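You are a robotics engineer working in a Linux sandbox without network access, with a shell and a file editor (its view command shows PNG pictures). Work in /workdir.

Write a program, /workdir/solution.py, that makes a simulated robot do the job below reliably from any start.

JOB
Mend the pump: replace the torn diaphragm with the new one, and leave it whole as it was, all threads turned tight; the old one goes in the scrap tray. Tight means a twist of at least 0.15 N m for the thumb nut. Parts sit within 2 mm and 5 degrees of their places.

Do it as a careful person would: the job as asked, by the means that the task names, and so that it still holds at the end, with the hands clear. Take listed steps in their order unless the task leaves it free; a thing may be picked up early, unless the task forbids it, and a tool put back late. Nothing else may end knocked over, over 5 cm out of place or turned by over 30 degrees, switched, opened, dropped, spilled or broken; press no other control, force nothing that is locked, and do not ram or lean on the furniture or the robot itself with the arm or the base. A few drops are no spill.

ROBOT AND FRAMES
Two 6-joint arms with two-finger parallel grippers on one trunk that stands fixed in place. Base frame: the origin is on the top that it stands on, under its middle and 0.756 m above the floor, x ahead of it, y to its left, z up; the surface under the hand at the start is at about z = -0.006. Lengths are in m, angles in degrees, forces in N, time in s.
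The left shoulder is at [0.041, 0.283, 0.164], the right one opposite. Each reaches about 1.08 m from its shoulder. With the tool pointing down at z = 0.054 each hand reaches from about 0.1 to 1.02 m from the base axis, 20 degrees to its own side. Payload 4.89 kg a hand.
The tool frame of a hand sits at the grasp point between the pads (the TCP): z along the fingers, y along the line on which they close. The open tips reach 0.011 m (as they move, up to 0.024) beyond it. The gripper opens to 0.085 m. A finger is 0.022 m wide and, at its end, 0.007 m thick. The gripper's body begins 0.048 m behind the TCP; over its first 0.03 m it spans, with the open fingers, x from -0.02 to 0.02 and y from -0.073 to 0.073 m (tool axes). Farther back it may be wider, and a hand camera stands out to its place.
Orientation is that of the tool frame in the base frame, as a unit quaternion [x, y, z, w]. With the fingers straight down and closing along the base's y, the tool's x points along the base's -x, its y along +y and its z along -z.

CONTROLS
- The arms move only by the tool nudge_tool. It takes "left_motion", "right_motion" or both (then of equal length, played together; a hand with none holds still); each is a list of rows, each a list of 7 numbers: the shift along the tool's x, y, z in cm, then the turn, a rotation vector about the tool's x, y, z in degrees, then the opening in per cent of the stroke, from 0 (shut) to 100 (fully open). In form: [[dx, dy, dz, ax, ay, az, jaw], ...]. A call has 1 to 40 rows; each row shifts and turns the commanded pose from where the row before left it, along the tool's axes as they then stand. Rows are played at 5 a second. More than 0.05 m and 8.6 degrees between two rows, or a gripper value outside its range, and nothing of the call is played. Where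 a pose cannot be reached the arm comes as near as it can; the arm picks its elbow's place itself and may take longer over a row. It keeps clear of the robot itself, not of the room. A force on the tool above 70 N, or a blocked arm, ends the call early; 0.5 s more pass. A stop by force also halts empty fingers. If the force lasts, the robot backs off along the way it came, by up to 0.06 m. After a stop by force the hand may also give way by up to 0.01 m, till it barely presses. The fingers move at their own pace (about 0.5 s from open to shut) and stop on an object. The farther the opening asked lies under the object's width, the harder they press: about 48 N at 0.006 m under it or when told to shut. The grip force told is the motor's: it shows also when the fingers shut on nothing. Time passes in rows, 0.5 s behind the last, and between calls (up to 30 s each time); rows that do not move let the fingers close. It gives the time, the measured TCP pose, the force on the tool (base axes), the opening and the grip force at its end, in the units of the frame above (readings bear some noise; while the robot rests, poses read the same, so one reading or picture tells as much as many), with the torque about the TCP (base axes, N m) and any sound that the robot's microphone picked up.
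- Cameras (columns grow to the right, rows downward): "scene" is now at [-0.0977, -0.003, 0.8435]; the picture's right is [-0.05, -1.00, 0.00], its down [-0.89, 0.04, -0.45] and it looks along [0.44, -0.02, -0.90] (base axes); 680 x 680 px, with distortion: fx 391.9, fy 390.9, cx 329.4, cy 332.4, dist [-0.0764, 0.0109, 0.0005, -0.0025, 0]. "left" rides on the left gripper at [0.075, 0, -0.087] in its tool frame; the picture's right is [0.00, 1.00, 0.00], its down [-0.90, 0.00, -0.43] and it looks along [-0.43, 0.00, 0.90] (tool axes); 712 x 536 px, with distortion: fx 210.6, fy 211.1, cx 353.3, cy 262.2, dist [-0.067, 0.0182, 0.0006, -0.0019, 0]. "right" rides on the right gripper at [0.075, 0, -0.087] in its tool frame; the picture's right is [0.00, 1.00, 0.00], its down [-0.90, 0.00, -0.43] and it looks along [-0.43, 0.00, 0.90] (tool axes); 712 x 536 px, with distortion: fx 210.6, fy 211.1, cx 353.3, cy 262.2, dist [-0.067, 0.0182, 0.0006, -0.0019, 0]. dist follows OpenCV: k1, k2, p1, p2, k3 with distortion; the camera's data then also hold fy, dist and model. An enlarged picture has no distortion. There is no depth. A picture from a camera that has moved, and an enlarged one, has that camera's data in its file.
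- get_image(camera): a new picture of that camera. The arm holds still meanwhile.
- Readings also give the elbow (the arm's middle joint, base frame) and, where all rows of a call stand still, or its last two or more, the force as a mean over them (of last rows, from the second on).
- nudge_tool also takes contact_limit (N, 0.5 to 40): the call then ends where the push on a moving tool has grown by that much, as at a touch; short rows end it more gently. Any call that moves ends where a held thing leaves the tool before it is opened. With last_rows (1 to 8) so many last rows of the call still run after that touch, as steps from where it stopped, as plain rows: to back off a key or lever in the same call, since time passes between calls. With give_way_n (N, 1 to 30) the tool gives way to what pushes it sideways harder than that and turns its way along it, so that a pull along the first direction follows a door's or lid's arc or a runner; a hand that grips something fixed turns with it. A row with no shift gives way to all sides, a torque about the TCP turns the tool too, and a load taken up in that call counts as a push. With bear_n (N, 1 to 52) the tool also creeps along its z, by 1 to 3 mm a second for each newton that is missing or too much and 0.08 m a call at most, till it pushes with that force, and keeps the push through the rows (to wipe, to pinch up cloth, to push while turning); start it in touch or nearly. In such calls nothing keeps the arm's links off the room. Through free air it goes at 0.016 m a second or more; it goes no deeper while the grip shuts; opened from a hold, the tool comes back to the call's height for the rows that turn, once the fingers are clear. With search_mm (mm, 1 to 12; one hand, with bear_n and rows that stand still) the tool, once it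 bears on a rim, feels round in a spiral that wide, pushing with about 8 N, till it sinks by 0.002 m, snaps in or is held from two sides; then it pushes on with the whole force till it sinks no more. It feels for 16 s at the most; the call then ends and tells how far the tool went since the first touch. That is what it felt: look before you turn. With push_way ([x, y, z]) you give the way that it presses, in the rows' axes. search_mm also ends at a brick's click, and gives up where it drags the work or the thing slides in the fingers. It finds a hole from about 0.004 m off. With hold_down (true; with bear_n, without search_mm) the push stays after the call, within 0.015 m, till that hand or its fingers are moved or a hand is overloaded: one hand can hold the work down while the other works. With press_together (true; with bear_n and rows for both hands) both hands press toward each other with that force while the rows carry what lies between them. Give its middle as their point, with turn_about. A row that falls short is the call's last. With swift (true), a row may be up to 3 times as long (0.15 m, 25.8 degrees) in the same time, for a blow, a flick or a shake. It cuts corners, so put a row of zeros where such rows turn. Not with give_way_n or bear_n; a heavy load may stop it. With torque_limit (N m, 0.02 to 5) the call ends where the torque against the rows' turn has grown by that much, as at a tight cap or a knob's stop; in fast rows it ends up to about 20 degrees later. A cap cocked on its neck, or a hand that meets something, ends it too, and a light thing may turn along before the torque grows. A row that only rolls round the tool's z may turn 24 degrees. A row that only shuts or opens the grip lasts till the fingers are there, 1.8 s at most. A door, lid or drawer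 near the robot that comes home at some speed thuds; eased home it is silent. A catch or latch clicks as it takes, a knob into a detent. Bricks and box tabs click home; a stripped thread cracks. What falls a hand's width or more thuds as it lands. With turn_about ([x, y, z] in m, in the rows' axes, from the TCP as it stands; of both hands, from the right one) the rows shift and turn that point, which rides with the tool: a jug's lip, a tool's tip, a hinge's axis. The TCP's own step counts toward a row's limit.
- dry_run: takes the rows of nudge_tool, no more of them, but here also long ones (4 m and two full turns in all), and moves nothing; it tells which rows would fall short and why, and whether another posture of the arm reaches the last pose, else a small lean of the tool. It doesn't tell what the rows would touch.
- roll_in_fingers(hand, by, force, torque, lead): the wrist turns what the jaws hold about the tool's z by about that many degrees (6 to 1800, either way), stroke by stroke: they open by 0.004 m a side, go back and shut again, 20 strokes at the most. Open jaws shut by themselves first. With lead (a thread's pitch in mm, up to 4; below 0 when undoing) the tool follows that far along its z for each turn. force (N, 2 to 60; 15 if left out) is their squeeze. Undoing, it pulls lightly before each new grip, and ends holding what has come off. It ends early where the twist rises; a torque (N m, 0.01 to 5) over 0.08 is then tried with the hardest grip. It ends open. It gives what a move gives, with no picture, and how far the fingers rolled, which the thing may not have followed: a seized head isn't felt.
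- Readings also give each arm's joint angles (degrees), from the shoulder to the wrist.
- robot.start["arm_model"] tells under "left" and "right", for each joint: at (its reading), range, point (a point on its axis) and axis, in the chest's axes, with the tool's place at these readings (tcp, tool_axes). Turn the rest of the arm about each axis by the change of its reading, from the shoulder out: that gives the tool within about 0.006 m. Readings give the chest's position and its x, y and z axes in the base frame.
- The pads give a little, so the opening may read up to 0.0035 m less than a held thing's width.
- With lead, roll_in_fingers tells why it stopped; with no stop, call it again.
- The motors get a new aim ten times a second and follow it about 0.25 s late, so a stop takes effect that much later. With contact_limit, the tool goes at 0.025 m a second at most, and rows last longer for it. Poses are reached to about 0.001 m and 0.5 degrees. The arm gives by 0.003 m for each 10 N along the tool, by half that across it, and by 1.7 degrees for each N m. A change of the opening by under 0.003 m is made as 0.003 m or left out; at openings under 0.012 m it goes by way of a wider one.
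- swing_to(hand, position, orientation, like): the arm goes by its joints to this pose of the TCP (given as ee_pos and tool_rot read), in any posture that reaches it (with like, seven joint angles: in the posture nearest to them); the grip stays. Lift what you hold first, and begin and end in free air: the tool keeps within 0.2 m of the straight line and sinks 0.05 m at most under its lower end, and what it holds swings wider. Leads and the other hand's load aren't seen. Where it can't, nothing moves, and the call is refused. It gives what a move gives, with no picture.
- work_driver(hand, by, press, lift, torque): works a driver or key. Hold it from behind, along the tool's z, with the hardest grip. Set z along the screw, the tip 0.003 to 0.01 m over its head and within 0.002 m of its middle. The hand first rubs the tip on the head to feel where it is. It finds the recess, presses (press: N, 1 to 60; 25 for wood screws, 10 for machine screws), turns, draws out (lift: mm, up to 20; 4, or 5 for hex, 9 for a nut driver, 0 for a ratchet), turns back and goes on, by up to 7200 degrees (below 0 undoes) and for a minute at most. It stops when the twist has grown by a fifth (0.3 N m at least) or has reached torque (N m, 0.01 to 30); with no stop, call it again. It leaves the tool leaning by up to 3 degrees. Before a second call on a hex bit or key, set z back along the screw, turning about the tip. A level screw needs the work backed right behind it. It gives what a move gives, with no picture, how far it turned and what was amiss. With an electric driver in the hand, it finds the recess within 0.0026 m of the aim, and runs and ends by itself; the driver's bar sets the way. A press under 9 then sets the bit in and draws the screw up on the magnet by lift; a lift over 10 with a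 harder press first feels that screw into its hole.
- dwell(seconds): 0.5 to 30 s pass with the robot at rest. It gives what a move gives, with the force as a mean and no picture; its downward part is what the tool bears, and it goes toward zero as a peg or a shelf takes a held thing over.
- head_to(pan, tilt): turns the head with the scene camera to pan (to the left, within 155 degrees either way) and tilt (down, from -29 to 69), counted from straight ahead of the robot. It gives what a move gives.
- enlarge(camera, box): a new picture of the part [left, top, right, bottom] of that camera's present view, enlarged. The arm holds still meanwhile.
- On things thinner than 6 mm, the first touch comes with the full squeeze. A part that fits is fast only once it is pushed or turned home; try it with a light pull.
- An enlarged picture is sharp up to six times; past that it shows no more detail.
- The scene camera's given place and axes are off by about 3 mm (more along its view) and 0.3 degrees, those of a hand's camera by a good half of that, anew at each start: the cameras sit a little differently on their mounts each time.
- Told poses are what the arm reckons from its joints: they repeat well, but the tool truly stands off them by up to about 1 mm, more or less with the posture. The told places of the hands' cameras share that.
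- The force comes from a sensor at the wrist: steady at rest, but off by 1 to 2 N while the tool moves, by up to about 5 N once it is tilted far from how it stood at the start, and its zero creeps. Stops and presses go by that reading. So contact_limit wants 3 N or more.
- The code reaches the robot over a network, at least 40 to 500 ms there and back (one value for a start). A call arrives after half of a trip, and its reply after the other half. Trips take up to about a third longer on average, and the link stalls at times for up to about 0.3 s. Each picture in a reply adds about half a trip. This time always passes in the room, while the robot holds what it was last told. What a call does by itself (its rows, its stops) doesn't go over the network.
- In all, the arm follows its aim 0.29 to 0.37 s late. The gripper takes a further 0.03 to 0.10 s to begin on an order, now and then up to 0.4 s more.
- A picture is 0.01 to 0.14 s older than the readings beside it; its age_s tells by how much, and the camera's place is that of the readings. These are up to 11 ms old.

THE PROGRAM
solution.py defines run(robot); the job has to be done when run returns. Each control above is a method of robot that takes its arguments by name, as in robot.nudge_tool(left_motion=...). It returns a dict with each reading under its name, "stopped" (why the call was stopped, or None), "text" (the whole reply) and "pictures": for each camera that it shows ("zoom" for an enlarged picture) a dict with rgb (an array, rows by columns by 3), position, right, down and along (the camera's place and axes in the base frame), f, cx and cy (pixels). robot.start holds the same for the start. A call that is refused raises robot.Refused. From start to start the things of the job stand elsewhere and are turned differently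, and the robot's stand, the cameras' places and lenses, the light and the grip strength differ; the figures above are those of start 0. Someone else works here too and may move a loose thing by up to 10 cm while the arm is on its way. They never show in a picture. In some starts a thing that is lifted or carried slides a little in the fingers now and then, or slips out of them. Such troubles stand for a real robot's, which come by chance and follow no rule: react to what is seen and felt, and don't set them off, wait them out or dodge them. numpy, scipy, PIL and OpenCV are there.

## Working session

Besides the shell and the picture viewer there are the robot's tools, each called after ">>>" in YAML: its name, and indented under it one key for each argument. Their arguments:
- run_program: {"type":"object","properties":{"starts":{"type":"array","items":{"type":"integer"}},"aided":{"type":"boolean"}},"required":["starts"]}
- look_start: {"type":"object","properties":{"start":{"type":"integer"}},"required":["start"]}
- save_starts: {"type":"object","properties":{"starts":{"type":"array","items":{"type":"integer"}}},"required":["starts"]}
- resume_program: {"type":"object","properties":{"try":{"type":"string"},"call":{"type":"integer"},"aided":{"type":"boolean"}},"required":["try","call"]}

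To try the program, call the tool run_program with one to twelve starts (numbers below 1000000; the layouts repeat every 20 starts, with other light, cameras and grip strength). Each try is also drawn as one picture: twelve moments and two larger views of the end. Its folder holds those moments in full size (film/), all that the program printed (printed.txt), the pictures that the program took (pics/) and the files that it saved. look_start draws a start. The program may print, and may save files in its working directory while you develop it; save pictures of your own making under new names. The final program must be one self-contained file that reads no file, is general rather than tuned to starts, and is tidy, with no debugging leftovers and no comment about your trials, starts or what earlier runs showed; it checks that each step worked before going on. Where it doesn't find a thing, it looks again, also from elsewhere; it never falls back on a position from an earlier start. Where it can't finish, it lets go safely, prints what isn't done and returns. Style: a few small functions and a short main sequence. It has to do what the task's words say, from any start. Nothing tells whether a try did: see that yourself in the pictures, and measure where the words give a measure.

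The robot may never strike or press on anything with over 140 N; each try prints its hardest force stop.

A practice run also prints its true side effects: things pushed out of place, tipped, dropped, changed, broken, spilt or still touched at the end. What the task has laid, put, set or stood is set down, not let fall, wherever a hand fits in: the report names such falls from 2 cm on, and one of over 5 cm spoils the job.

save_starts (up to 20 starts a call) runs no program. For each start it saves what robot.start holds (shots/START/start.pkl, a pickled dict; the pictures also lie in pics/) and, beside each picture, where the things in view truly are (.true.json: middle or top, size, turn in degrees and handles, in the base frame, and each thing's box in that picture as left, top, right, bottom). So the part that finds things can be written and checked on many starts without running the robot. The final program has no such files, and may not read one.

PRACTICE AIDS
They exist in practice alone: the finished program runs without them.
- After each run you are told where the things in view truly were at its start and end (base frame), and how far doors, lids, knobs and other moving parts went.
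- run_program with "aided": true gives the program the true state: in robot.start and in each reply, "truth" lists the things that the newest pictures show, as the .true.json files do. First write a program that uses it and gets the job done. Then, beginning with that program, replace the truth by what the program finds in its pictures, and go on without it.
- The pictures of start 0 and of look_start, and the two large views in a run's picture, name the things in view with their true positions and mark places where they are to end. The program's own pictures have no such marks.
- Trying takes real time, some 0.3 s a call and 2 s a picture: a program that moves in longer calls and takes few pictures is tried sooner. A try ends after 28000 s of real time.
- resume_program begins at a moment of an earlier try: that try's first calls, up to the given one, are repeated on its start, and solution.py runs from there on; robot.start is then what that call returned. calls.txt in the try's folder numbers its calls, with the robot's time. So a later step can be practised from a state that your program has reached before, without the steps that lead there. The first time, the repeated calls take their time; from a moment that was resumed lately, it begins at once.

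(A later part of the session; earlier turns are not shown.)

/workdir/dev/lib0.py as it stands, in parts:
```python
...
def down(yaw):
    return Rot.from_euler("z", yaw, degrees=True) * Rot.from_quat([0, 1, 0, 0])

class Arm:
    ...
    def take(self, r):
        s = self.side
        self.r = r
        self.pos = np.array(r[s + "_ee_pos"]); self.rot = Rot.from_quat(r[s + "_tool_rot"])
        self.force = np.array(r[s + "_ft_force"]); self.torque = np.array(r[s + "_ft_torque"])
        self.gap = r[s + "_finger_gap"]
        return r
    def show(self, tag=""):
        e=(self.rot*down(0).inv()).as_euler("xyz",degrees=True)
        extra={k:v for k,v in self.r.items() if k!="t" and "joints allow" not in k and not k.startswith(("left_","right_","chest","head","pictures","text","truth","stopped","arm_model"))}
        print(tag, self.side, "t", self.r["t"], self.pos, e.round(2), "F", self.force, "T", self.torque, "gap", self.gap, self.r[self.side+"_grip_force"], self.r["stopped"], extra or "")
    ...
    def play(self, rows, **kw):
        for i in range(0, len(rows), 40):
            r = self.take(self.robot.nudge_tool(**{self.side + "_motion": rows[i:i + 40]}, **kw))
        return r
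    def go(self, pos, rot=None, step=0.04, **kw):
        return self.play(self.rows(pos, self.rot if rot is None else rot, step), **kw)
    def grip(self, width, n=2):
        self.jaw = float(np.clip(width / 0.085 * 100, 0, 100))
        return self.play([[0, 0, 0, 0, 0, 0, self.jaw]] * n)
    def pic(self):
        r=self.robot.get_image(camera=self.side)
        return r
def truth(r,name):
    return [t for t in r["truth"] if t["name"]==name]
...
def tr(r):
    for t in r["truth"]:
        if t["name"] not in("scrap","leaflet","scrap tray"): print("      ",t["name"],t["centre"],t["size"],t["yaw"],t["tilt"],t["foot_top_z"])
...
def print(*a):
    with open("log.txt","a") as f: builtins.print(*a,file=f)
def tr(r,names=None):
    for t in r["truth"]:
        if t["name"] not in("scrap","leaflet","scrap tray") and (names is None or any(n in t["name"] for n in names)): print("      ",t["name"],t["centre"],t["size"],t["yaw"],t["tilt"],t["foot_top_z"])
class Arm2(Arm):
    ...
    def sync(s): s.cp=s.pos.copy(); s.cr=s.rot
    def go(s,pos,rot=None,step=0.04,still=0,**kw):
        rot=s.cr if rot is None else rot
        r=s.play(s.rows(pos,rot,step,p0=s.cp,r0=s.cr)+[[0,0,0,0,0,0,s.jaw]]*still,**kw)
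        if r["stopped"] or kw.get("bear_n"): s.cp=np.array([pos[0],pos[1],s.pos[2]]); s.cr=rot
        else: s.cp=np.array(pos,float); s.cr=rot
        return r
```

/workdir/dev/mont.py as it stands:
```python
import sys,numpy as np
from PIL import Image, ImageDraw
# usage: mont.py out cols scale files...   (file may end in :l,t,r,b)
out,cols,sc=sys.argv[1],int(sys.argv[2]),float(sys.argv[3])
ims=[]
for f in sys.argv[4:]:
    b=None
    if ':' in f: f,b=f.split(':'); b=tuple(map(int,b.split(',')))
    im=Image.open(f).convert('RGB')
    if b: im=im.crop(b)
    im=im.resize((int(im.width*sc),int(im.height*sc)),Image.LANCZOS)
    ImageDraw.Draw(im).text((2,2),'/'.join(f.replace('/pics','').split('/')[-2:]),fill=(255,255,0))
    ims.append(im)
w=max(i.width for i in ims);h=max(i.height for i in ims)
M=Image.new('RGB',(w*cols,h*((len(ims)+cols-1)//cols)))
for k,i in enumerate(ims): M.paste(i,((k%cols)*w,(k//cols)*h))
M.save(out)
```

```bash
cd /workdir; for D in $(ls -d runs/* | tail -8); do echo $D; cut -c1-250 $D/log.txt | head -30; done
```

```text
runs/009_start1
start 0.0 new diaphragm [222.  43.   1.   0.] z 0.3975 gap 0.0852
start 0.0 scrap tray [ 322. -368.    5.    0.] z 0.3975 gap 0.0852
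start None {'arm_model': {'left': {'at': [26.56, 18.71, 0.01, 66.28, 85.0, 89.98, 26.59], 'range': [[-170.0, 170.0], [-95.0, 112.0], [0.0, 0.0], [2.0, 164.0], [-66.0, 273.0], [-170.0, 170.0], [-175.0, 175.0]], 'point': [[0.06, 0.42, 0.0], [-0.0017, 0
grip 19.9 held [-0.  0. 22.  0.] z 0.0235 gap 0.018
off 37.1 new diaphragm [222.  43.   1.   0.] z 0.2001 gap 0.0404
off 62.2 new diaphragm [221.  43.   1.   0.] z 0.2003 gap 0.0404
off 87.5 new diaphragm [220.  43.   1.   0.] z 0.2001 gap 0.0404
grip 95.5 held [-2.  1. 21.  0.] z 0.0224 gap 0.018
off 112.7 new diaphragm [220.  43.   1.   0.] z 0.2002 gap 0.0404
runs/009_start14
start 0.0 new diaphragm [ 159. -105.    2.    0.] z 0.3323 gap 0.0853
start 0.0 scrap tray [ 322. -126.    6.    0.] z 0.3323 gap 0.0853
start None {'arm_model': {'left': {'at': [16.06, 6.63, 0.01, 85.06, 91.69, 89.99, 16.01], 'range': [[-170.0, 170.0], [-95.0, 112.0], [0.0, 0.0], [2.0, 164.0], [-66.0, 273.0], [-170.0, 170.0], [-175.0, 175.0]], 'point': [[0.06, 0.42, 0.0], [0.0218, 0.
grip 18.4 held [ 0. -0. 22.  0.] z 0.0238 gap 0.0177
off 36.0 new diaphragm [ 159. -105.    2.    0.] z 0.1995 gap 0.0397
off 61.4 new diaphragm [ 159. -105.    2.    0.] z 0.1994 gap 0.0397
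off 86.8 new diaphragm [ 159. -105.    2.    0.] z 0.1998 gap 0.0397
off 112.2 new diaphragm [ 158. -105.    2.    0.] z 0.2001 gap 0.0397
runs/009_start2
start 0.0 new diaphragm [359.  85.   8.   0.] z 0.4053 gap 0.0853
start None {'arm_model': {'left': {'at': [17.98, 8.8, 0.01, 84.25, 93.03, 89.97, 17.99], 'range': [[-170.0, 170.0], [-95.0, 112.0], [0.0, 0.0], [2.0, 164.0], [-66.0, 273.0], [-170.0, 170.0], [-175.0, 175.0]], 'point': [[0.06, 0.42, 0.0], [0.0174, 0.2
a 7.9 scrap tray [ 301. -202.   12.    0.] z 0.2997 gap 0.0385
grip 17.1 held [-1. -1. 22.  0.] z 0.0305 gap 0.018
off 34.0 new diaphragm [359.  86.   8.   0.] z 0.1998 gap 0.0403
off 57.9 new diaphragm [359.  86.   8.   0.] z 0.2005 gap 0.0403
off 82.7 new diaphragm [358.  86.   8.   0.] z 0.2 gap 0.0403
carry 98.0 held [ 1.  0. 22.  0.] z 0.1992 gap 0.018
off 107.4 new diaphragm [357.  86.   8.   0.] z 0.1996 gap 0.0403
runs/009_start20
start 0.0 new diaphragm [256. 145.   6.   0.] z 0.3425 gap 0.0853
start 0.0 scrap tray [ 352. -160.   10.    0.] z 0.3425 gap 0.0853
start None {'arm_model': {'left': {'at': [4.93, 2.53, 0.01, 79.51, 82.06, 89.99, 4.94], 'range': [[-170.0, 170.0], [-95.0, 112.0], [0.0, 0.0], [2.0, 164.0], [-66.0, 273.0], [-170.0, 170.0], [-175.0, 175.0]], 'point': [[0.06, 0.42, 0.0], [0.0481, 0.28
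grip 16.9 held [ 0.  0. 22.  0.] z 0.0276 gap 0.018
off 34.3 new diaphragm [256. 144.   6.   0.] z 0.1999 gap 0.0403
carry 43.0 held [-0. -0. 50.  0.] z 0.0563 gap 0.0105
carry stopped in row 1 (right hand): the held thing left the tool; the commanded pose is now the measured one {}
off 45.8 new diaphragm [256. 144.   6.   0.] z 0.2006 gap 0.0403
grip 53.4 held [-0.  0. 22.  0.] z 0.028 gap 0.0177
off 70.7 new diaphragm [256. 144.   6.   0.] z 0.2 gap 0.0403
off 95.6 new diaphragm [256. 144.   6.   0.] z 0.2004 gap 0.0403
runs/009_start21
start 0.0 new diaphragm [222.  43.   2.   0.] z 0.3903 gap 0.0851
start None {'arm_model': {'left': {'at': [41.75, 8.59, 0.01, 79.23, 87.84, 89.98, 41.74], 'range': [[-170.0, 170.0], [-95.0, 112.0], [0.0, 0.0], [2.0, 164.0], [-66.0, 273.0], [-170.0, 170.0], [-175.0, 175.0]], 'point': [[0.06, 0.42, 0.0], [-0.0319, 0
a 11.3 scrap tray [ 322. -368.    6.    0.] z 0.3004 gap 0.0381
grip 21.3 held [-0. -0. 23.  0.] z 0.0247 gap 0.0179
off 39.7 new diaphragm [222.  43.   2.   0.] z 0.2004 gap 0.0403
off 66.2 new diaphragm [222.  43.   2.   0.] z 0.2 gap 0.0403
off 92.5 new diaphragm [221.  43.   2.   0.] z 0.2007 gap 0.0403
off 119.2 new diaphragm [220.  43.   2.   0.] z 0.1997 gap 0.0403
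runs/009_start4
start 0.0 new diaphragm [368. 155.   4.   0.] z 0.3508 gap 0.0851
start 0.0 scrap tray [ 323. -151.    8.    0.] z 0.3508 gap 0.0851
start None {'arm_model': {'left': {'at': [6.87, -2.71, 0.01, 90.48, 87.82, 89.99, 6.95], 'range': [[-170.0, 170.0], [-95.0, 112.0], [0.0, 0.0], [2.0, 164.0], [-66.0, 273.0], [-170.0, 170.0], [-175.0, 175.0]], 'point': [[0.06, 0.42, 0.0], [0.0435, 0.2
grip 18.9 held [ 1.  0. 23.  0.] z 0.0266 gap 0.0181
off 37.1 new diaphragm [368. 155.   4.   0.] z 0.2003 gap 0.0405
off 62.6 new diaphragm [368. 155.   4.   0.] z 0.2004 gap 0.0405
off 88.4 new diaphragm [368. 155.   4.   0.] z 0.2003 gap 0.0405
off 114.6 new diaphragm [367. 154.   4.   0.] z 0.2001 gap 0.0405
runs/009_start5
start 0.0 new diaphragm [228. 121.   8.   0.] z 0.3539 gap 0.0853
start None {'arm_model': {'left': {'at': [7.76, 7.56, 0.01, 85.57, 93.12, 89.98, 7.75], 'range': [[-170.0, 170.0], [-95.0, 112.0], [0.0, 0.0], [2.0, 164.0], [-66.0, 273.0], [-170.0, 170.0], [-175.0, 175.0]], 'point': [[0.06, 0.42, 0.0], [0.0414, 0.28
a 8.7 scrap tray [  68. -189.   12.    0.] z 0.3001 gap 0.0382
grip 18.1 held [-0.  0. 22.  0.] z 0.0305 gap 0.018
carry 24.0 held [ 0. -0. 28.  0.] z 0.2004 gap 0.0176
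off 35.4 new diaphragm [227. 120.   8.   0.] z 0.2002 gap 0.0407
grip 42.2 held [-0.  0. 22.  0.] z 0.0301 gap 0.0176
off 59.5 new diaphragm [227. 120.   8.   0.] z 0.2003 gap 0.0403
off 84.2 new diaphragm [227. 120.   8.   0.] z 0.2 gap 0.0403
off 109.1 new diaphragm [228. 120.   8.   0.] z 0.2002 gap 0.0403
runs/009_start6
start 0.0 new diaphragm [278. 201.   4.   0.] z 0.327 gap 0.0851
start 0.0 scrap tray [ 350. -218.    8.    0.] z 0.327 gap 0.0851
start None {'arm_model': {'left': {'at': [8.61, 6.93, 0.01, 81.79, 88.7, 89.95, 8.65], 'range': [[-170.0, 170.0], [-95.0, 112.0], [0.0, 0.0], [2.0, 164.0], [-66.0, 273.0], [-170.0, 170.0], [-175.0, 175.0]], 'point': [[0.06, 0.42, 0.0], [0.0393, 0.283
grip 17.1 held [-0.  0. 22.  0.] z 0.0264 gap 0.0175
off 35.5 new diaphragm [278. 202.   4.   0.] z 0.2003 gap 0.0403
off 61.0 new diaphragm [277. 203.   4.   0.] z 0.2001 gap 0.0403
carry 81.4 held [ 2. -0. 23.  0.] z 0.0447 gap 0.0175
off 86.5 new diaphragm [275. 204.   4.   0.] z 0.1996 gap 0.0403
off 111.9 new diaphragm [274. 203.   4.   0.] z 0.2001 gap 0.0403
```

```bash
cd /workdir && cat > dev/e8.py <<'EOF'
def run(robot):
    R=Arm2(robot,"right"); L=Arm2(robot,"left"); Z=np.array([0,0,1.])
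    def things(name): return [t for t in R.r["truth"] if name in t["name"]]
    def near(name,p): return min(things(name),key=lambda t:np.linalg.norm(np.array(t["centre"][:2])-p[:2]))
    def state(names):
        return np.concatenate([np.r_[R.rot.inv().apply(np.array(near(n,R.pos)["centre"])-R.pos)*1000,near(n,R.pos)["tilt"]] for n in names])
    def note(tag):
        extra=[k for k in R.r if not k.startswith(("left","right","chest","head","pictures","text","truth","t","stopped","arm_")) or "reach" in k]
        if extra or (R.r["stopped"] and "as much" not in R.r["stopped"]): print(tag,R.r["t"],R.r["stopped"],{k:R.r[k] for k in extra})
    def carry(names,wps,w):
        s=state(names); t0=R.r["t"]; z0=R.pos[2]
        for q in wps:
            R.go(q,D,step=0.02); note("carry"); s2=state(names)
            if np.abs(s2-s).max()>2.5: print("EVENT",names,"t",R.r["t"],"since %.1f"%(R.r["t"]-t0),"lifted %.3f"%(R.pos[2]-z0),s.round(0),"->",s2.round(0),R.gap,R.force)
            s=s2
            if R.gap<w-0.003 or R.r["stopped"]: R.sync(); return False
        return True
    def yaw(): q=R.r["right_joint angles"]; return q[0]-q[6]
    nuts=sorted([np.array(t["centre"]) for t in things("nut")],key=lambda p:p[1]); pl=things("plate")[0]
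    tz=things("new")[0]["foot_top_z"][0]; Y=pl["yaw"]+180; D=down(Y); c=(nuts[0]+nuts[1])/2
    at=lambda p,h:np.array([p[0],p[1],tz+h])
    L.go([0.42,0.55,0.42],down(20)); L.go([0.2,0.85,0.42],down(70))
    R.jaw=40; R.go([0.3,-0.1,0.3],D); R.pic()
    tray=np.array(truth(R.pic(),"scrap")[0]["top"])
    spots=[(0.2,-0.13),(0.13,-0.13),(0.36,-0.33)] if tray[0]>0.3 else [(0.25,-0.13),(0.25,-0.2),(0.36,-0.2)]
    for n,s in zip(nuts,spots):
        R.jaw=40; R.go(at(n,0.2),D); R.go(at(n,0.156),step=0.01,still=1)
        for i in range(5):
            R.take(robot.roll_in_fingers(hand="right",by=-1800,lead=-1.0,force=30)); R.show("roll")
            if R.gap<0.024: break
        R.jaw=15; R.sync()
        if carry(["nut"],[at(n,0.19),at(s,0.19),at(s,0.04)],0.022): R.go(at(s,0.015),step=0.003,contact_limit=3)
        R.grip(0.035); R.go(at(R.pos,0.2),D)
    R.pic()
    def cycle(names,h,w,dest=None):
        t=near(names[0],np.array(home[names[0]])); p=t["centre"]
        if t["tilt"]>10: print("tilted",t); return
        R.jaw=(w+0.016)/0.00085; R.go(at(p,0.21),D); R.go([p[0],p[1],t["foot_top_z"][0]+h],step=0.02,still=1); R.grip(w-0.008)
        d=dest or home[names[0]]
        ok=carry(names,[R.cp+Z*0.01,R.cp+Z*0.03,at(p,0.19),at(d,0.19)+[0.08,0,0],at(d,0.19),at(d,h+0.015)],w)
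        if ok: R.go(at(d,h-0.008),step=0.003,contact_limit=7); home[names[0]]=d
        else:
            tr(R.r,names); R.go([*R.pos[:2],t["foot_top_z"][0]+h],step=0.004,contact_limit=7); R.show("back")
        R.grip(w+0.016); R.go(at(R.pos,0.21),D)
        return ok
    home={"plate":c,"nut":spots[0]}
    for i in range(3):
        if cycle(["plate","cover"],0.027,0.054,spots[2]): break
    for rep in range(10):
        cycle(["nut"],0.026,0.022); cycle(["plate","cover"],0.027,0.054)
    tr(R.pic())
    t=things("plate")[0]; p=t["centre"]; R.jaw=85; R.go(at(p,0.027),step=0.02,still=1); R.grip(0.046)
    carry(["plate","cover"],[at(p,0.19),at(c,0.19)],0.054); R.go(at(c,0.175),still=2); tr(R.pic(),["plate","cover"])
    R.go(at(c,0.105),step=0.004,contact_limit=10); R.show("seat")
    if R.pos[2]>tz+0.13:
        R.play([[0,0,0,0,0,0,R.jaw]]*5,bear_n=10,search_mm=4); R.show("search"); print(R.r["text"].split("\n")[-2:]); R.sync()
        R.go(at(R.pos,0.105),step=0.004,contact_limit=10); R.show("seat")
    R.grip(0.07); R.go(at(c,0.21),D); tr(R.pic(),["plate","cover"])
    for n,s in zip(nuts,spots):
        p=near("nut",np.array(s))["centre"]; R.jaw=42; R.go(at(p,0.21),D); R.go(at(p,0.026),step=0.02,still=1); R.grip(0.014)
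        carry(["nut"],[at(p,0.19),at(n,0.19),at(n,0.175)],0.022); R.go(at(n,0.15),step=0.002,contact_limit=4); R.show("on stud"); tr(R.r,["nut"])
        for i in range(6):
            R.take(robot.roll_in_fingers(hand="right",by=1800,lead=1.0,force=25,torque=0.3)); R.show("roll"); tr(R.r,["nut"])
            if R.r["stopped"]: break
        R.sync(); R.jaw=42; R.go(at(n,0.21),D)
    tr(R.pic())
EOF
cat dev/lib0.py dev/e8.py > solution.py
```

```text
(no output)
```

>>> run_program:
  starts: [0,5,20,40,25,60]
  aided: true

```text
start 0: the program ran to its end; ended at 1208 s after 311 calls; force stops 0; side effects: none; picture: runs/010_start0/film.png
truly, at the start (base frame, m): new diaphragm middle [0.256, 0.145, 0.002], turned 3.0 degrees; valve plate middle [0.236, -0.002, 0.093], turned -96.0 degrees; head cover middle [0.245, -0.003, 0.114], turned -96.0 degrees; thumb nut middle [0.239, 0.035, 0.13], turned -96.0 degrees; thumb nut middle [0.232, -0.04, 0.13], turned -96.0 degrees; scrap top [0.352, -0.16, -0.002], turned -100.0 degrees; leaflet middle [0.565, 0.295, 0.126], turned -101.0 degrees; scrap tray middle [0.352, -0.16, 0.006], turned -100.0 degrees
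truly, at the end (base frame, m): new diaphragm middle [0.256, 0.145, 0.002], turned 3.0 degrees; valve plate middle [0.236, -0.002, 0.093], turned -96.0 degrees; head cover middle [0.245, -0.003, 0.114], turned -96.0 degrees; thumb nut middle [0.239, 0.035, 0.13], turned -126.0 degrees; thumb nut middle [0.172, -0.172, 0.0], turned -97.0 degrees; scrap top [0.352, -0.16, -0.002], turned -100.0 degrees; scrap tray middle [0.352, -0.16, 0.006], turned -100.0 degrees; leaflet middle [0.565, 0.295, 0.126], turned -101.0 degrees

start 5: the program ran to its end; ended at 1239 s after 310 calls; force stops 0; side effects: none; picture: runs/010_start5/film.png
truly, at the start (base frame, m): new diaphragm middle [0.228, 0.121, 0.008], turned 128.0 degrees; valve plate middle [0.158, -0.002, 0.098], turned -93.0 degrees; head cover middle [0.168, -0.003, 0.119], turned -93.0 degrees; thumb nut middle [0.16, 0.036, 0.136], turned -93.0 degrees; thumb nut middle [0.156, -0.04, 0.136], turned -93.0 degrees; scrap top [0.068, -0.189, 0.003], turned -70.0 degrees; leaflet middle [0.476, 0.171, 0.132], turned -79.0 degrees
truly, at the end (base frame, m): new diaphragm middle [0.228, 0.121, 0.008], turned 128.0 degrees; valve plate middle [0.158, -0.002, 0.098], turned -93.0 degrees; head cover middle [0.167, -0.003, 0.119], turned -93.0 degrees; thumb nut middle [0.16, 0.036, 0.136], turned -127.0 degrees; thumb nut middle [0.156, -0.04, 0.136], turned 90.0 degrees; scrap top [0.068, -0.189, 0.003], turned -70.0 degrees; scrap tray middle [0.068, -0.189, 0.012], turned -70.0 degrees; leaflet middle [0.476, 0.171, 0.132], turned -79.0 degrees

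start 20: the program ran to its end; ended at 1118 s after 318 calls; force stops 0; side effects: none; picture: runs/010_start20/film.png
truly, at the start (base frame, m): new diaphragm middle [0.256, 0.145, 0.006], turned 3.0 degrees; valve plate middle [0.236, -0.002, 0.096], turned -96.0 degrees; head cover middle [0.245, -0.003, 0.117], turned -96.0 degrees; thumb nut middle [0.239, 0.035, 0.134], turned -96.0 degrees; thumb nut middle [0.232, -0.04, 0.134], turned -96.0 degrees; scrap top [0.352, -0.16, 0.001], turned -100.0 degrees; leaflet middle [0.565, 0.295, 0.13], turned -101.0 degrees; scrap tray middle [0.352, -0.16, 0.01], turned -100.0 degrees
truly, at the end (base frame, m): new diaphragm middle [0.256, 0.145, 0.006], turned 3.0 degrees; valve plate middle [0.236, -0.002, 0.096], turned -96.0 degrees; head cover middle [0.246, -0.003, 0.117], turned -96.0 degrees; thumb nut middle [0.239, 0.035, 0.134], turned -115.0 degrees; thumb nut middle [0.055, -0.156, 0.008], turned 39.0 degrees; scrap top [0.352, -0.16, 0.001], turned -100.0 degrees; scrap tray middle [0.352, -0.16, 0.01], turned -100.0 degrees; leaflet middle [0.565, 0.295, 0.13], turned -101.0 degrees

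start 40: the program ran to its end; ended at 1247 s after 310 calls; force stops 0; side effects: none; picture: runs/010_start40/film.png
truly, at the start (base frame, m): new diaphragm middle [0.256, 0.145, 0.002], turned 3.0 degrees; valve plate middle [0.236, -0.002, 0.093], turned -96.0 degrees; head cover middle [0.245, -0.003, 0.114], turned -96.0 degrees; thumb nut middle [0.239, 0.035, 0.13], turned -96.0 degrees; thumb nut middle [0.232, -0.04, 0.13], turned -96.0 degrees; scrap top [0.352, -0.16, -0.002], turned -100.0 degrees; leaflet middle [0.565, 0.295, 0.126], turned -101.0 degrees; scrap tray middle [0.352, -0.16, 0.006], turned -100.0 degrees
truly, at the end (base frame, m): new diaphragm middle [0.256, 0.145, 0.002], turned 3.0 degrees; valve plate middle [0.235, -0.003, 0.093], turned -96.0 degrees; head cover middle [0.245, -0.003, 0.114], turned -96.0 degrees; thumb nut middle [0.239, 0.035, 0.13], turned 13.0 degrees; thumb nut middle [0.232, -0.04, 0.13], turned 64.0 degrees; scrap top [0.352, -0.16, -0.002], turned -100.0 degrees; scrap tray middle [0.352, -0.16, 0.006], turned -100.0 degrees; leaflet middle [0.565, 0.295, 0.126], turned -101.0 degrees

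start 25: the program ran to its end; ended at 1359 s after 314 calls; force stops 0; side effects: none; picture: runs/010_start25/film.png
truly, at the start (base frame, m): new diaphragm middle [0.228, 0.121, 0.005], turned 128.0 degrees; valve plate middle [0.158, -0.002, 0.095], turned -93.0 degrees; head cover middle [0.168, -0.003, 0.116], turned -93.0 degrees; thumb nut middle [0.16, 0.036, 0.132], turned -93.0 degrees; thumb nut middle [0.156, -0.04, 0.132], turned -93.0 degrees; scrap top [0.068, -0.189, 0.0], turned -70.0 degrees; leaflet middle [0.476, 0.171, 0.129], turned -79.0 degrees
truly, at the end (base frame, m): new diaphragm middle [0.228, 0.121, 0.005], turned 128.0 degrees; valve plate middle [0.158, -0.002, 0.095], turned -93.0 degrees; head cover middle [0.168, -0.002, 0.116], turned -93.0 degrees; thumb nut middle [0.16, 0.036, 0.132], turned 62.0 degrees; thumb nut middle [0.156, -0.04, 0.132], turned 82.0 degrees; scrap top [0.068, -0.189, 0.0], turned -70.0 degrees; scrap tray middle [0.068, -0.189, 0.008], turned -70.0 degrees; leaflet middle [0.476, 0.171, 0.129], turned -79.0 degrees

start 60: the program ran to its end; ended at 1296 s after 314 calls; force stops 0; side effects: none; picture: runs/010_start60/film.png
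truly, at the start (base frame, m): new diaphragm middle [0.256, 0.145, 0.003], turned 3.0 degrees; valve plate middle [0.236, -0.002, 0.094], turned -96.0 degrees; head cover middle [0.245, -0.003, 0.115], turned -96.0 degrees; thumb nut middle [0.239, 0.035, 0.131], turned -96.0 degrees; thumb nut middle [0.232, -0.04, 0.131], turned -96.0 degrees; scrap top [0.352, -0.16, -0.001], turned -100.0 degrees; leaflet middle [0.565, 0.295, 0.127], turned -101.0 degrees; scrap tray middle [0.352, -0.16, 0.007], turned -100.0 degrees
truly, at the end (base frame, m): new diaphragm middle [0.256, 0.145, 0.003], turned 3.0 degrees; valve plate middle [0.236, -0.002, 0.094], turned -96.0 degrees; head cover middle [0.245, -0.003, 0.115], turned -96.0 degrees; thumb nut middle [0.239, 0.035, 0.131], turned -105.0 degrees; thumb nut middle [0.232, -0.04, 0.131], turned -110.0 degrees; scrap top [0.352, -0.16, -0.001], turned -100.0 degrees; scrap tray middle [0.352, -0.16, 0.007], turned -100.0 degrees; leaflet middle [0.565, 0.295, 0.127], turned -101.0 degrees
```

```bash
cd /workdir; for D in $(ls -d runs/010*); do echo $D; grep -E "EVENT|^carry|tilted|back" $D/log.txt | cut -c1-250 | head -12; done; tail -32 runs/010_start0/log.txt | cut -c1-260
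```

```text
runs/010_start0
EVENT ['nut'] t 947.8 since 2.7 lifted 0.164 [47. 26. 20.  0.] -> [ 48.  25. 184.   0.] 0.0136 [ 0.  -0.1  0.7]
runs/010_start20
carry 423.5 stopped in row 3 (right hand): the held thing left the tool; the commanded pose is now the measured one {}
EVENT ['plate', 'cover'] t 423.5 since 3.3 lifted 0.076 [ 2.  0. 15.  0.  2. -9. -6.  0.] -> [ 1.  1. 92.  0.  1. -8. 71.  0.] 0.0437 [ 0.3 -0.2 -0.2]
back right t 426.5 [ 0.2366 -0.001   0.1487] [ 0.01 -0.16 84.32] F [-0.3  0.   1.2] T [ 0.03 -0.01  0.04] gap 0.0468 0.1 stopped in row 12 (right hand): the force on the tool changed by as much as was asked; the commanded pose now lies on the row's l
EVENT ['plate', 'cover'] t 532.7 since 9.6 lifted 0.015 [-1. -0. 16.  0. -0. -9. -5.  0.] -> [-1.  0. 19.  0.  0. -9. -2.  0.] 0.0539 [ 0.1  0.  -4. ]
carry 815.4 stopped in row 5 (right hand): the held thing left the tool; the commanded pose is now the measured one {}
EVENT ['nut'] t 815.4 since 3.3 lifted 0.115 [-0.  1. 19.  0.] -> [ -1.   2. 133.   0.] 0.0143 [-0.3 -0.1  0.1]
back right t 821.7 [ 0.2023 -0.1305  0.0346] [-0.09  0.24 83.84] F [-0.1  1.2  0.5] T [-0.12 -0.02  0.02] gap 0.0143 0.0 stopped in row 29 (right hand): the force on the tool changed by as much as was asked; the commanded pose now lies on the row's l
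runs/010_start25
runs/010_start40
EVENT ['nut'] t 430.4 since 0.9 lifted 0.010 [ -6. -56.  20.   0.] -> [ -6. -56.  31.   0.] 0.0134 [-0.6  0.4 -1.3]
back right t 431.6 [ 0.2007 -0.1291  0.0204] [ 0.17 -0.15 84.  ] F [-0.2  0.3 -0.3] T [-0.04 -0.04  0.02] gap 0.0134 0.0 None 
EVENT ['plate', 'cover'] t 530.2 since 9.2 lifted 0.014 [-1. -0. 17.  0. -1. -9. -4.  0.] -> [-0. -0. 20.  1. -0. -9. -1.  1.] 0.0541 [-0.2  0.4 -4.1]
EVENT ['plate', 'cover'] t 611.2 since 9.2 lifted 0.015 [ -0.   0.  17.   0.  -0. -10.  -4.   0.] -> [ -0.  -0.  21.   1.  -0. -10.  -0.   1.] 0.0541 [ 0.1  0.3 -4.8]
EVENT ['plate', 'cover'] t 689.4 since 7.0 lifted 0.162 [ 0.  0. 17.  0.  0. -9. -4.  0.] -> [  0.   0.  20.   1.   1. -10.  -1.   1.] 0.0541 [ 0.4  0.6 -4.9]
runs/010_start5
carry 454.1 stopped in row 1 (right hand): the held thing left the tool; the commanded pose is now the measured one {}
EVENT ['nut'] t 454.1 since 2.0 lifted 0.030 [-1.  0. 19.  0.] -> [-1. -1. 49.  0.] 0.014 [ 0.1  0.2 -0.7]
back right t 456.2 [ 0.2515 -0.1314  0.0361] [-0.08 -0.08 86.76] F [-0.1  0.3  0.7] T [-0.07 -0.04  0.  ] gap 0.014 0.1 stopped in row 7 (right hand): the force on the tool changed by as much as was asked; the commanded pose now lies on the row's lin
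runs/010_start60
EVENT ['plate', 'cover'] t 861.7 since 10.6 lifted 0.015 [  0.  -1.  16.   0.   0. -10.  -5.   0.] -> [ 0. -0. 21.  1.  1. -9. -0.  1.] 0.054 [ 0.6 -0.3 -4.6]
carry 881.8 stopped in row 5 (right hand): the held thing left the tool; the commanded pose is now the measured one {'heard': 'thud'}
EVENT ['nut'] t 881.8 since 7.9 lifted 0.163 [-0. -0. 20.  0.] -> [ -1.  -8. 183.   0.] 0.0128 [ 1.  -0.1 -0.2]
back right t 891.8 [ 0.2008 -0.1297  0.0319] [ 0.    0.   84.09] F [1.  0.1 0.5] T [-0.01  0.1   0.01] gap 0.0128 0.1 stopped in row 1 (right hand): the force on the tool changed by as much as was asked; the commanded pose now lies on the row's line,
       head cover [0.37, -0.331, 0.026] [0.098, 0.073, 0.02] -96.0 0 [0.016, 0.036]
       thumb nut [0.13, -0.129, 0.0] [0.022, 0.022, 0.013] -96.0 0 [-0.006, 0.007]
       thumb nut [0.201, -0.13, 0.0] [0.022, 0.022, 0.013] -96.0 0 [-0.006, 0.007]
       valve plate [0.237, -0.002, 0.154] [0.098, 0.054, 0.022] -96.0 0 [0.143, 0.165]
       head cover [0.246, -0.003, 0.175] [0.098, 0.073, 0.02] -96.0 0 [0.165, 0.185]
seat right t 936.0 [ 0.2363 -0.0004  0.1084] [ 0.09 -0.24 84.16] F [-1.5 -1.5 -1.3] T [ 0.15 -0.02  0.05] gap 0.0539 38.2 stopped in row 18 (right hand): the force on the tool changed by as much as was asked; the commanded pose now lies on the row's line, as f
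       valve plate [0.236, -0.002, 0.093] [0.098, 0.054, 0.022] -96.0 0 [0.082, 0.104]
       head cover [0.245, -0.003, 0.114] [0.098, 0.073, 0.02] -96.0 0 [0.104, 0.124]
EVENT ['nut'] t 947.8 since 2.7 lifted 0.164 [47. 26. 20.  0.] -> [ 48.  25. 184.   0.] 0.0136 [ 0.  -0.1  0.7]
on stud right t 958.8 [ 0.229  -0.0487  0.1481] [ 0.09 -0.24 84.08] F [-0.2 -1.   0.8] T [ 0.16 -0.04  0.  ] gap 0.0136 0.0 stopped in row 7 (right hand): the force on the tool changed by as much as was asked; the commanded pose now lies on the row's line, as 
       thumb nut [0.13, -0.129, 0.0] [0.022, 0.022, 0.013] -96.0 0 [-0.006, 0.007]
       thumb nut [0.172, -0.172, 0.0] [0.022, 0.022, 0.013] -97.0 0 [-0.006, 0.007]
roll right t 1001.6 [ 0.2313 -0.0397  0.1487] [ -0.36   0.03 151.18] F [-0.1 -0.6  1.6] T [ 0.08 -0.01  0.  ] gap 0.0119 0.1 it turns too hard, or the strokes slip, at about 0.25 N m {'fingers rolled': 254.0, 'strokes': 5}
       thumb nut [0.13, -0.129, 0.0] [0.022, 0.022, 0.013] -96.0 0 [-0.006, 0.007]
       thumb nut [0.172, -0.172, 0.0] [0.022, 0.022, 0.013] -97.0 0 [-0.006, 0.007]
on stud right t 1020.1 [0.2395 0.0353 0.1562] [ 0.01 -0.16 84.16] F [-0.2 -0.6  1.8] T [ 0.12 -0.04  0.01] gap 0.022 46.6 stopped in row 9 (right hand): the force on the tool changed by as much as was asked; the commanded pose now lies on the row's line, as fa
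       thumb nut [0.239, 0.035, 0.136] [0.022, 0.022, 0.013] -97.0 0 [0.13, 0.143]
       thumb nut [0.172, -0.172, 0.0] [0.022, 0.022, 0.013] -97.0 0 [-0.006, 0.007]
roll right t 1085.5 [0.2392 0.0354 0.1524] [  0.56   0.27 -95.27] F [ 0.1 -0.5  1.2] T [0.07 0.02 0.  ] gap 0.0329 0.0 None {'fingers rolled': 1080.0, 'strokes': 7}
       thumb nut [0.239, 0.035, 0.133] [0.022, 0.022, 0.013] -97.0 0 [0.127, 0.14]
       thumb nut [0.172, -0.172, 0.0] [0.022, 0.022, 0.013] -97.0 0 [-0.006, 0.007]
roll right t 1147.4 [0.2394 0.0351 0.1502] [  0.08   0.08 -94.94] F [-0.2 -0.8  1.1] T [ 0.11 -0.03  0.  ] gap 0.0329 0.1 None {'fingers rolled': 900.0, 'strokes': 6}
       thumb nut [0.239, 0.035, 0.131] [0.022, 0.022, 0.013] 82.0 0 [0.124, 0.137]
       thumb nut [0.172, -0.172, 0.0] [0.022, 0.022, 0.013] -97.0 0 [-0.006, 0.007]
roll right t 1206.0 [0.2394 0.0356 0.148 ] [-0.1   0.06 66.01] F [-0.1 -1.2  1.1] T [ 0.17 -0.02  0.  ] gap 0.0333 0.0 the twist at the wrist rose to the torque asked for {'fingers rolled': 361.0, 'strokes': 7}
       thumb nut [0.239, 0.035, 0.13] [0.022, 0.022, 0.013] -126.0 0 [0.124, 0.137]
       thumb nut [0.172, -0.172, 0.0] [0.022, 0.022, 0.013] -97.0 0 [-0.006, 0.007]
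       new diaphragm [0.256, 0.145, 0.002] [0.052, 0.052, 0.018] 3.0 0 [-0.006, 0.011]
       valve plate [0.236, -0.002, 0.093] [0.098, 0.054, 0.022] -96.0 0 [0.082, 0.104]
       head cover [0.245, -0.003, 0.114] [0.098, 0.073, 0.02] -96.0 0 [0.104, 0.124]
       thumb nut [0.239, 0.035, 0.13] [0.022, 0.022, 0.013] -126.0 0 [0.124, 0.137]
       thumb nut [0.172, -0.172, 0.0] [0.022, 0.022, 0.013] -97.0 0 [-0.006, 0.007]
```

```bash
cd /workdir && sed -n '/t 815.4/,$p' runs/010_start20/log.txt | cut -c1-150 | grep -v -E "diaphragm|cover|plate" | head -24; echo; grep -h -E "^seat|^search|^on stud" runs/010*/log.txt | cut -c1-140; grep -h "^roll" runs/010_start{5,25}/log.txt | cut -c1-20,44-62,84-220
```

```text
EVENT ['nut'] t 815.4 since 3.3 lifted 0.115 [-0.  1. 19.  0.] -> [ -1.   2. 133.   0.] 0.0143 [-0.3 -0.1  0.1]
       thumb nut [0.131, -0.13, 0.004] [0.022, 0.022, 0.013] -95.0 0 [-0.003, 0.01]
       thumb nut [0.201, -0.13, 0.004] [0.022, 0.022, 0.013] -85.0 0 [-0.003, 0.01]
back right t 821.7 [ 0.2023 -0.1305  0.0346] [-0.09  0.24 83.84] F [-0.1  1.2  0.5] T [-0.12 -0.02  0.02] gap 0.0143 0.0 stopped in row 29 (right hand
       thumb nut [0.131, -0.13, 0.004] [0.022, 0.022, 0.013] -95.0 0 [-0.003, 0.01]
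       thumb nut [0.2, -0.13, 0.004] [0.022, 0.022, 0.013] -85.0 0 [-0.003, 0.01]
seat right t 909.5 [ 0.2363 -0.0028  0.1117] [-0.08 -0.09 84.16] F [-0.8  0.  -2.6] T [-0.03  0.05  0.02] gap 0.0539 33.9 stopped in row 18 (right han
on stud right t 925.7 [ 0.2329 -0.0402  0.1625] [ 0.01 -0.16 84.25] F [-0.6 -0.1  0.9] T [-0.04  0.04  0.02] gap 0.0217 41.0 stopped in row 7 (right h
       thumb nut [0.131, -0.13, 0.004] [0.022, 0.022, 0.013] -95.0 0 [-0.003, 0.01]
       thumb nut [0.233, -0.04, 0.143] [0.022, 0.022, 0.013] -85.0 0 [0.137, 0.15]
roll right t 946.3 [ 0.2319 -0.0405  0.1598] [ 0.    0.   74.06] F [0.1 0.2 0.5] T [-0.01 -0.02  0.  ] gap 0.0047 41.4 the grip shut on nothing {'hear
       thumb nut [0.131, -0.13, 0.004] [0.022, 0.022, 0.013] -95.0 0 [-0.003, 0.01]
       thumb nut [0.055, -0.156, 0.008] [0.022, 0.022, 0.013] 39.0 90 [-0.003, 0.02]
on stud right t 961.5 [0.2396 0.0348 0.1599] [-0.01  0.16 83.84] F [0.3 0.5 0.9] T [-0.04 -0.06  0.02] gap 0.022 40.8 stopped in row 9 (right hand): t
       thumb nut [0.239, 0.035, 0.14] [0.022, 0.022, 0.013] -96.0 0 [0.133, 0.146]
       thumb nut [0.055, -0.156, 0.008] [0.022, 0.022, 0.013] 39.0 90 [-0.003, 0.02]
roll right t 1023.6 [0.2395 0.0352 0.1558] [  0.72   0.12 -95.51] F [0.6 0.1 0.1] T [-0.01  0.05  0.01] gap 0.0329 0.0 None {'fingers rolled': 1080.0,
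       thumb nut [0.239, 0.035, 0.137] [0.022, 0.022, 0.013] -94.0 0 [0.13, 0.143]
       thumb nut [0.055, -0.156, 0.008] [0.022, 0.022, 0.013] 39.0 90 [-0.003, 0.02]
roll right t 1083.3 [0.2397 0.0347 0.1524] [ -0.48  -0.18 -94.78] F [-0.5  0.9  0.5] T [-0.11 -0.07  0.01] gap 0.0335 0.0 None {'fingers rolled': 900.
       thumb nut [0.239, 0.035, 0.134] [0.022, 0.022, 0.013] 87.0 0 [0.128, 0.141]
       thumb nut [0.055, -0.156, 0.008] [0.022, 0.022, 0.013] 39.0 90 [-0.003, 0.02]
roll right t 1116.1 [0.2394 0.0351 0.1511] [-0.11  0.04 44.52] F [-0.1  0.3  0.3] T [-0.04 -0.02  0.01] gap 0.0332 0.1 the twist at the wrist rose to 
       thumb nut [0.239, 0.035, 0.134] [0.022, 0.022, 0.013] -115.0 0 [0.127, 0.14]

seat right t 936.0 [ 0.2363 -0.0004  0.1084] [ 0.09 -0.24 84.16] F [-1.5 -1.5 -1.3] T [ 0.15 -0.02  0.05] gap 0.0539 38.2 stopped in row 18 
on stud right t 958.8 [ 0.229  -0.0487  0.1481] [ 0.09 -0.24 84.08] F [-0.2 -1.   0.8] T [ 0.16 -0.04  0.  ] gap 0.0136 0.0 stopped in row 7
on stud right t 1020.1 [0.2395 0.0353 0.1562] [ 0.01 -0.16 84.16] F [-0.2 -0.6  1.8] T [ 0.12 -0.04  0.01] gap 0.022 46.6 stopped in row 9 (
seat right t 909.5 [ 0.2363 -0.0028  0.1117] [-0.08 -0.09 84.16] F [-0.8  0.  -2.6] T [-0.03  0.05  0.02] gap 0.0539 33.9 stopped in row 18 
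on stud right t 925.7 [ 0.2329 -0.0402  0.1625] [ 0.01 -0.16 84.25] F [-0.6 -0.1  0.9] T [-0.04  0.04  0.02] gap 0.0217 41.0 stopped in row 
on stud right t 961.5 [0.2396 0.0348 0.1599] [-0.01  0.16 83.84] F [0.3 0.5 0.9] T [-0.04 -0.06  0.02] gap 0.022 40.8 stopped in row 9 (righ
seat right t 948.2 [ 0.1582 -0.0019  0.1115] [ 0.16  0.   87.25] F [ 0.2 -0.9 -1.8] T [ 0.05  0.04 -0.01] gap 0.054 28.5 stopped in row 18 (
on stud right t 967.8 [ 0.1562 -0.0397  0.1608] [ 0.    0.   87.25] F [ 0.4 -1.2  1.2] T [ 0.05  0.   -0.02] gap 0.022 35.4 stopped in row 8
on stud right t 1155.1 [0.1606 0.0352 0.1604] [ 0.    0.   86.92] F [ 0.1 -1.1  0.2] T [0.15 0.02 0.  ] gap 0.022 35.2 stopped in row 8 (rig
seat right t 836.5 [ 0.2352 -0.0046  0.1094] [-0.17  0.15 84.08] F [ 1.5  1.2 -3.1] T [-0.15  0.04  0.07] gap 0.0541 30.1 stopped in row 18 
on stud right t 852.3 [ 0.2312 -0.0426  0.1579] [-0.09  0.08 84.09] F [0.6 0.7 0.4] T [-0.1   0.09  0.01] gap 0.0218 22.8 stopped in row 8 (
on stud right t 1039.2 [0.2392 0.0349 0.1576] [-0.16 -0.01 83.84] F [ 1.6  3.  -1.6] T [ 0.01 -0.04  0.  ] gap 0.0221 26.4 stopped in row 8 
seat right t 871.5 [ 0.1577 -0.003   0.1144] [-0.33  0.15 87.24] F [ 3.2 -1.4 -3.3] T [ 0.   -0.04  0.09] gap 0.054 36.9 stopped in row 17 (
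on stud right t 888.0 [ 0.1553 -0.0407  0.1639] [ 0.17 -0.16 86.76] F [0.2 0.  0.4] T [-0.01 -0.1  -0.01] gap 0.0216 45.1 stopped in row 7 (
on stud right t 1069.9 [0.1598 0.0355 0.1616] [-0.    0.16 87.25] F [-0.2 -0.2  0.6] T [ 0.05 -0.01 -0.02] gap 0.0216 44.3 stopped in row 8 
seat right t 937.0 [ 0.2356 -0.0018  0.1102] [ 0.01 -0.16 84.09] F [ 0.6  0.2 -3.4] T [-0.04  0.09  0.02] gap 0.054 31.3 stopped in row 18 (
on stud right t 954.8 [ 0.2319 -0.0395  0.1572] [-0.08 -0.09 84.16] F [0.9 0.6 0.7] T [-0.07  0.09  0.03] gap 0.0216 29.9 stopped in row 9 (
on stud right t 1133.8 [0.2394 0.0354 0.1578] [-0.08 -0.09 83.92] F [0.8 0.2 0.2] T [ 0.05  0.05 -0.01] gap 0.022 34.4 stopped in row 9 (rig
roll right t 86.8 [  [   0.09   -0.14 - 0.4] T [ 0.04 -0.03 -0.01] gap 0.0328 0.1 None {'fingers rolled': -841.0, 'strokes': 7}
roll right t 162.3 [] [  -0.26    0.41   0.3] T [ 0.05 -0.04 -0.01] gap 0.0328 0.0 None {'fingers rolled': -900.0, 'strokes': 6}
roll right t 206.1 [] [  -0.11    0.03  -0.3] T [ 0.05 -0.04 -0.02] gap 0.022 46.0 it has come off its thread and is still held {'fingers rolled': -540.0, 'strokes': 4}
roll right t 286.7 [  -0.83   -0.04 -15.1] T [-0.03 -0.08 -0.01] gap 0.0328 0.1 None {'fingers rolled': -840.0, 'strokes': 6}
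roll right t 349.8 [  -0.64   -0.2  -15 T [-0.08  0.   -0.02] gap 0.0328 0.0 None {'fingers rolled': -720.0, 'strokes': 5}
roll right t 409.0 [   0.25   -0.42 -15.3] T [ 0.   -0.01 -0.01] gap 0.022 45.9 it has come off its thread and is still held {'fingers rolled': -720.0, 'strokes': 5}
roll right t 950.2 [] [ -0.63  -0.5  -9.1] T [ 0.03 -0.05 -0.01] gap 0.0324 0.2 None {'fingers rolled': 1080.0, 'strokes': 7}
roll right t 1010.2 5] [ -0.64  -0.18 -0.3] T [-0.04 -0.06 -0.03] gap 0.0324 0.0 None {'fingers rolled': 900.0, 'strokes': 6}
roll right t 1053.1 1] [ 0.44  1.06 56.] T [-0.03 -0.07 -0.02] gap 0.0324 0.0 the twist at the wrist rose to the torque asked for {'fingers rolled': 382.0, 'strokes': 5}
roll right t 1132.5 [  0.82  -0.63 -92.] T [ 0.   -0.05 -0.03] gap 0.0324 0.1 None {'fingers rolled': 1080.0, 'strokes': 7}
roll right t 1192.9 [ -0.31  -0.82 -92.] T [ 0.06 -0.05 -0.01] gap 0.0324 0.1 None {'fingers rolled': 900.0, 'strokes': 6}
roll right t 1237.3 [-0.36  0.37 39.15] [ 0.06 -0.09 -0.01] gap 0.0324 0.0 the twist at the wrist rose to the torque asked for {'fingers rolled': 210.0, 'strokes': 5}
roll right t 78.5 [  [  -0.04    0.83 -1] T [-0.07  0.02  0.  ] gap 0.0328 0.1 None {'fingers rolled': -840.0, 'strokes': 6}
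roll right t 150.9 [] [  -0.89    0.69   0.7] T [-0.12 -0.03 -0.02] gap 0.0328 0.1 None {'fingers rolled': -900.0, 'strokes': 6}
roll right t 195.4 [] [  -0.5     0.36  -0.4] T [-0.07  0.   -0.03] gap 0.022 35.8 it has come off its thread and is still held {'fingers rolled': -540.0, 'strokes': 4}
roll right t 278.7 [  -0.94   -0.48 -15. ] T [-0.08 -0.04 -0.01] gap 0.0328 0.0 None {'fingers rolled': -840.0, 'strokes': 6}
roll right t 340.9 [  -0.44   -0.37 -15 T [-0.11  0.09 -0.03] gap 0.0328 0.0 None {'fingers rolled': -720.0, 'strokes': 5}
roll right t 400.8 [  -0.66   -0.31 -15.5] T [-0.07 -0.03 -0.02] gap 0.022 35.6 it has come off its thread and is still held {'fingers rolled': -720.0, 'strokes': 5}
roll right t 1031.2  ] [ -0.48  -0.18 -0.6] T [ 0.08  0.08 -0.03] gap 0.0328 0.2 None {'fingers rolled': 1080.0, 'strokes': 7}
roll right t 1091.1 2] [ -0.33   0.31 -0.9] T [ 0.09  0.06 -0.01] gap 0.0335 0.0 None {'fingers rolled': 900.0, 'strokes': 6}
roll right t 1135.8 6] [ 0.51  0.01 50.] T [ 0.12  0.05 -0.02] gap 0.0325 0.1 the twist at the wrist rose to the torque asked for {'fingers rolled': 387.0, 'strokes': 5}
roll right t 1219.0 [  0.16   0.   -93.] T [0.05 0.02 0.  ] gap 0.0328 0.0 None {'fingers rolled': 1080.0, 'strokes': 7}
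roll right t 1279.5 [ -0.81  -0.18 -93.] T [ 0.01  0.07 -0.01] gap 0.0328 0.0 None {'fingers rolled': 900.0, 'strokes': 6}
roll right t 1357.3 [ 0.31  0.19 79.45] [0.05 0.05 0.01] gap 0.0333 0.0 the twist at the wrist rose to the torque asked for {'fingers rolled': 521.0, 'strokes': 8}
```

```bash
cd /workdir && P=runs/006_start0/pics; python3 dev/mont.py /tmp/m.png 3 0.6 $P/120_zoom.png $P/127_zoom.png $P/130_zoom.png $P/132_zoom.png $P/152_zoom.png $P/145_zoom.png
```

```text
(no output)
```

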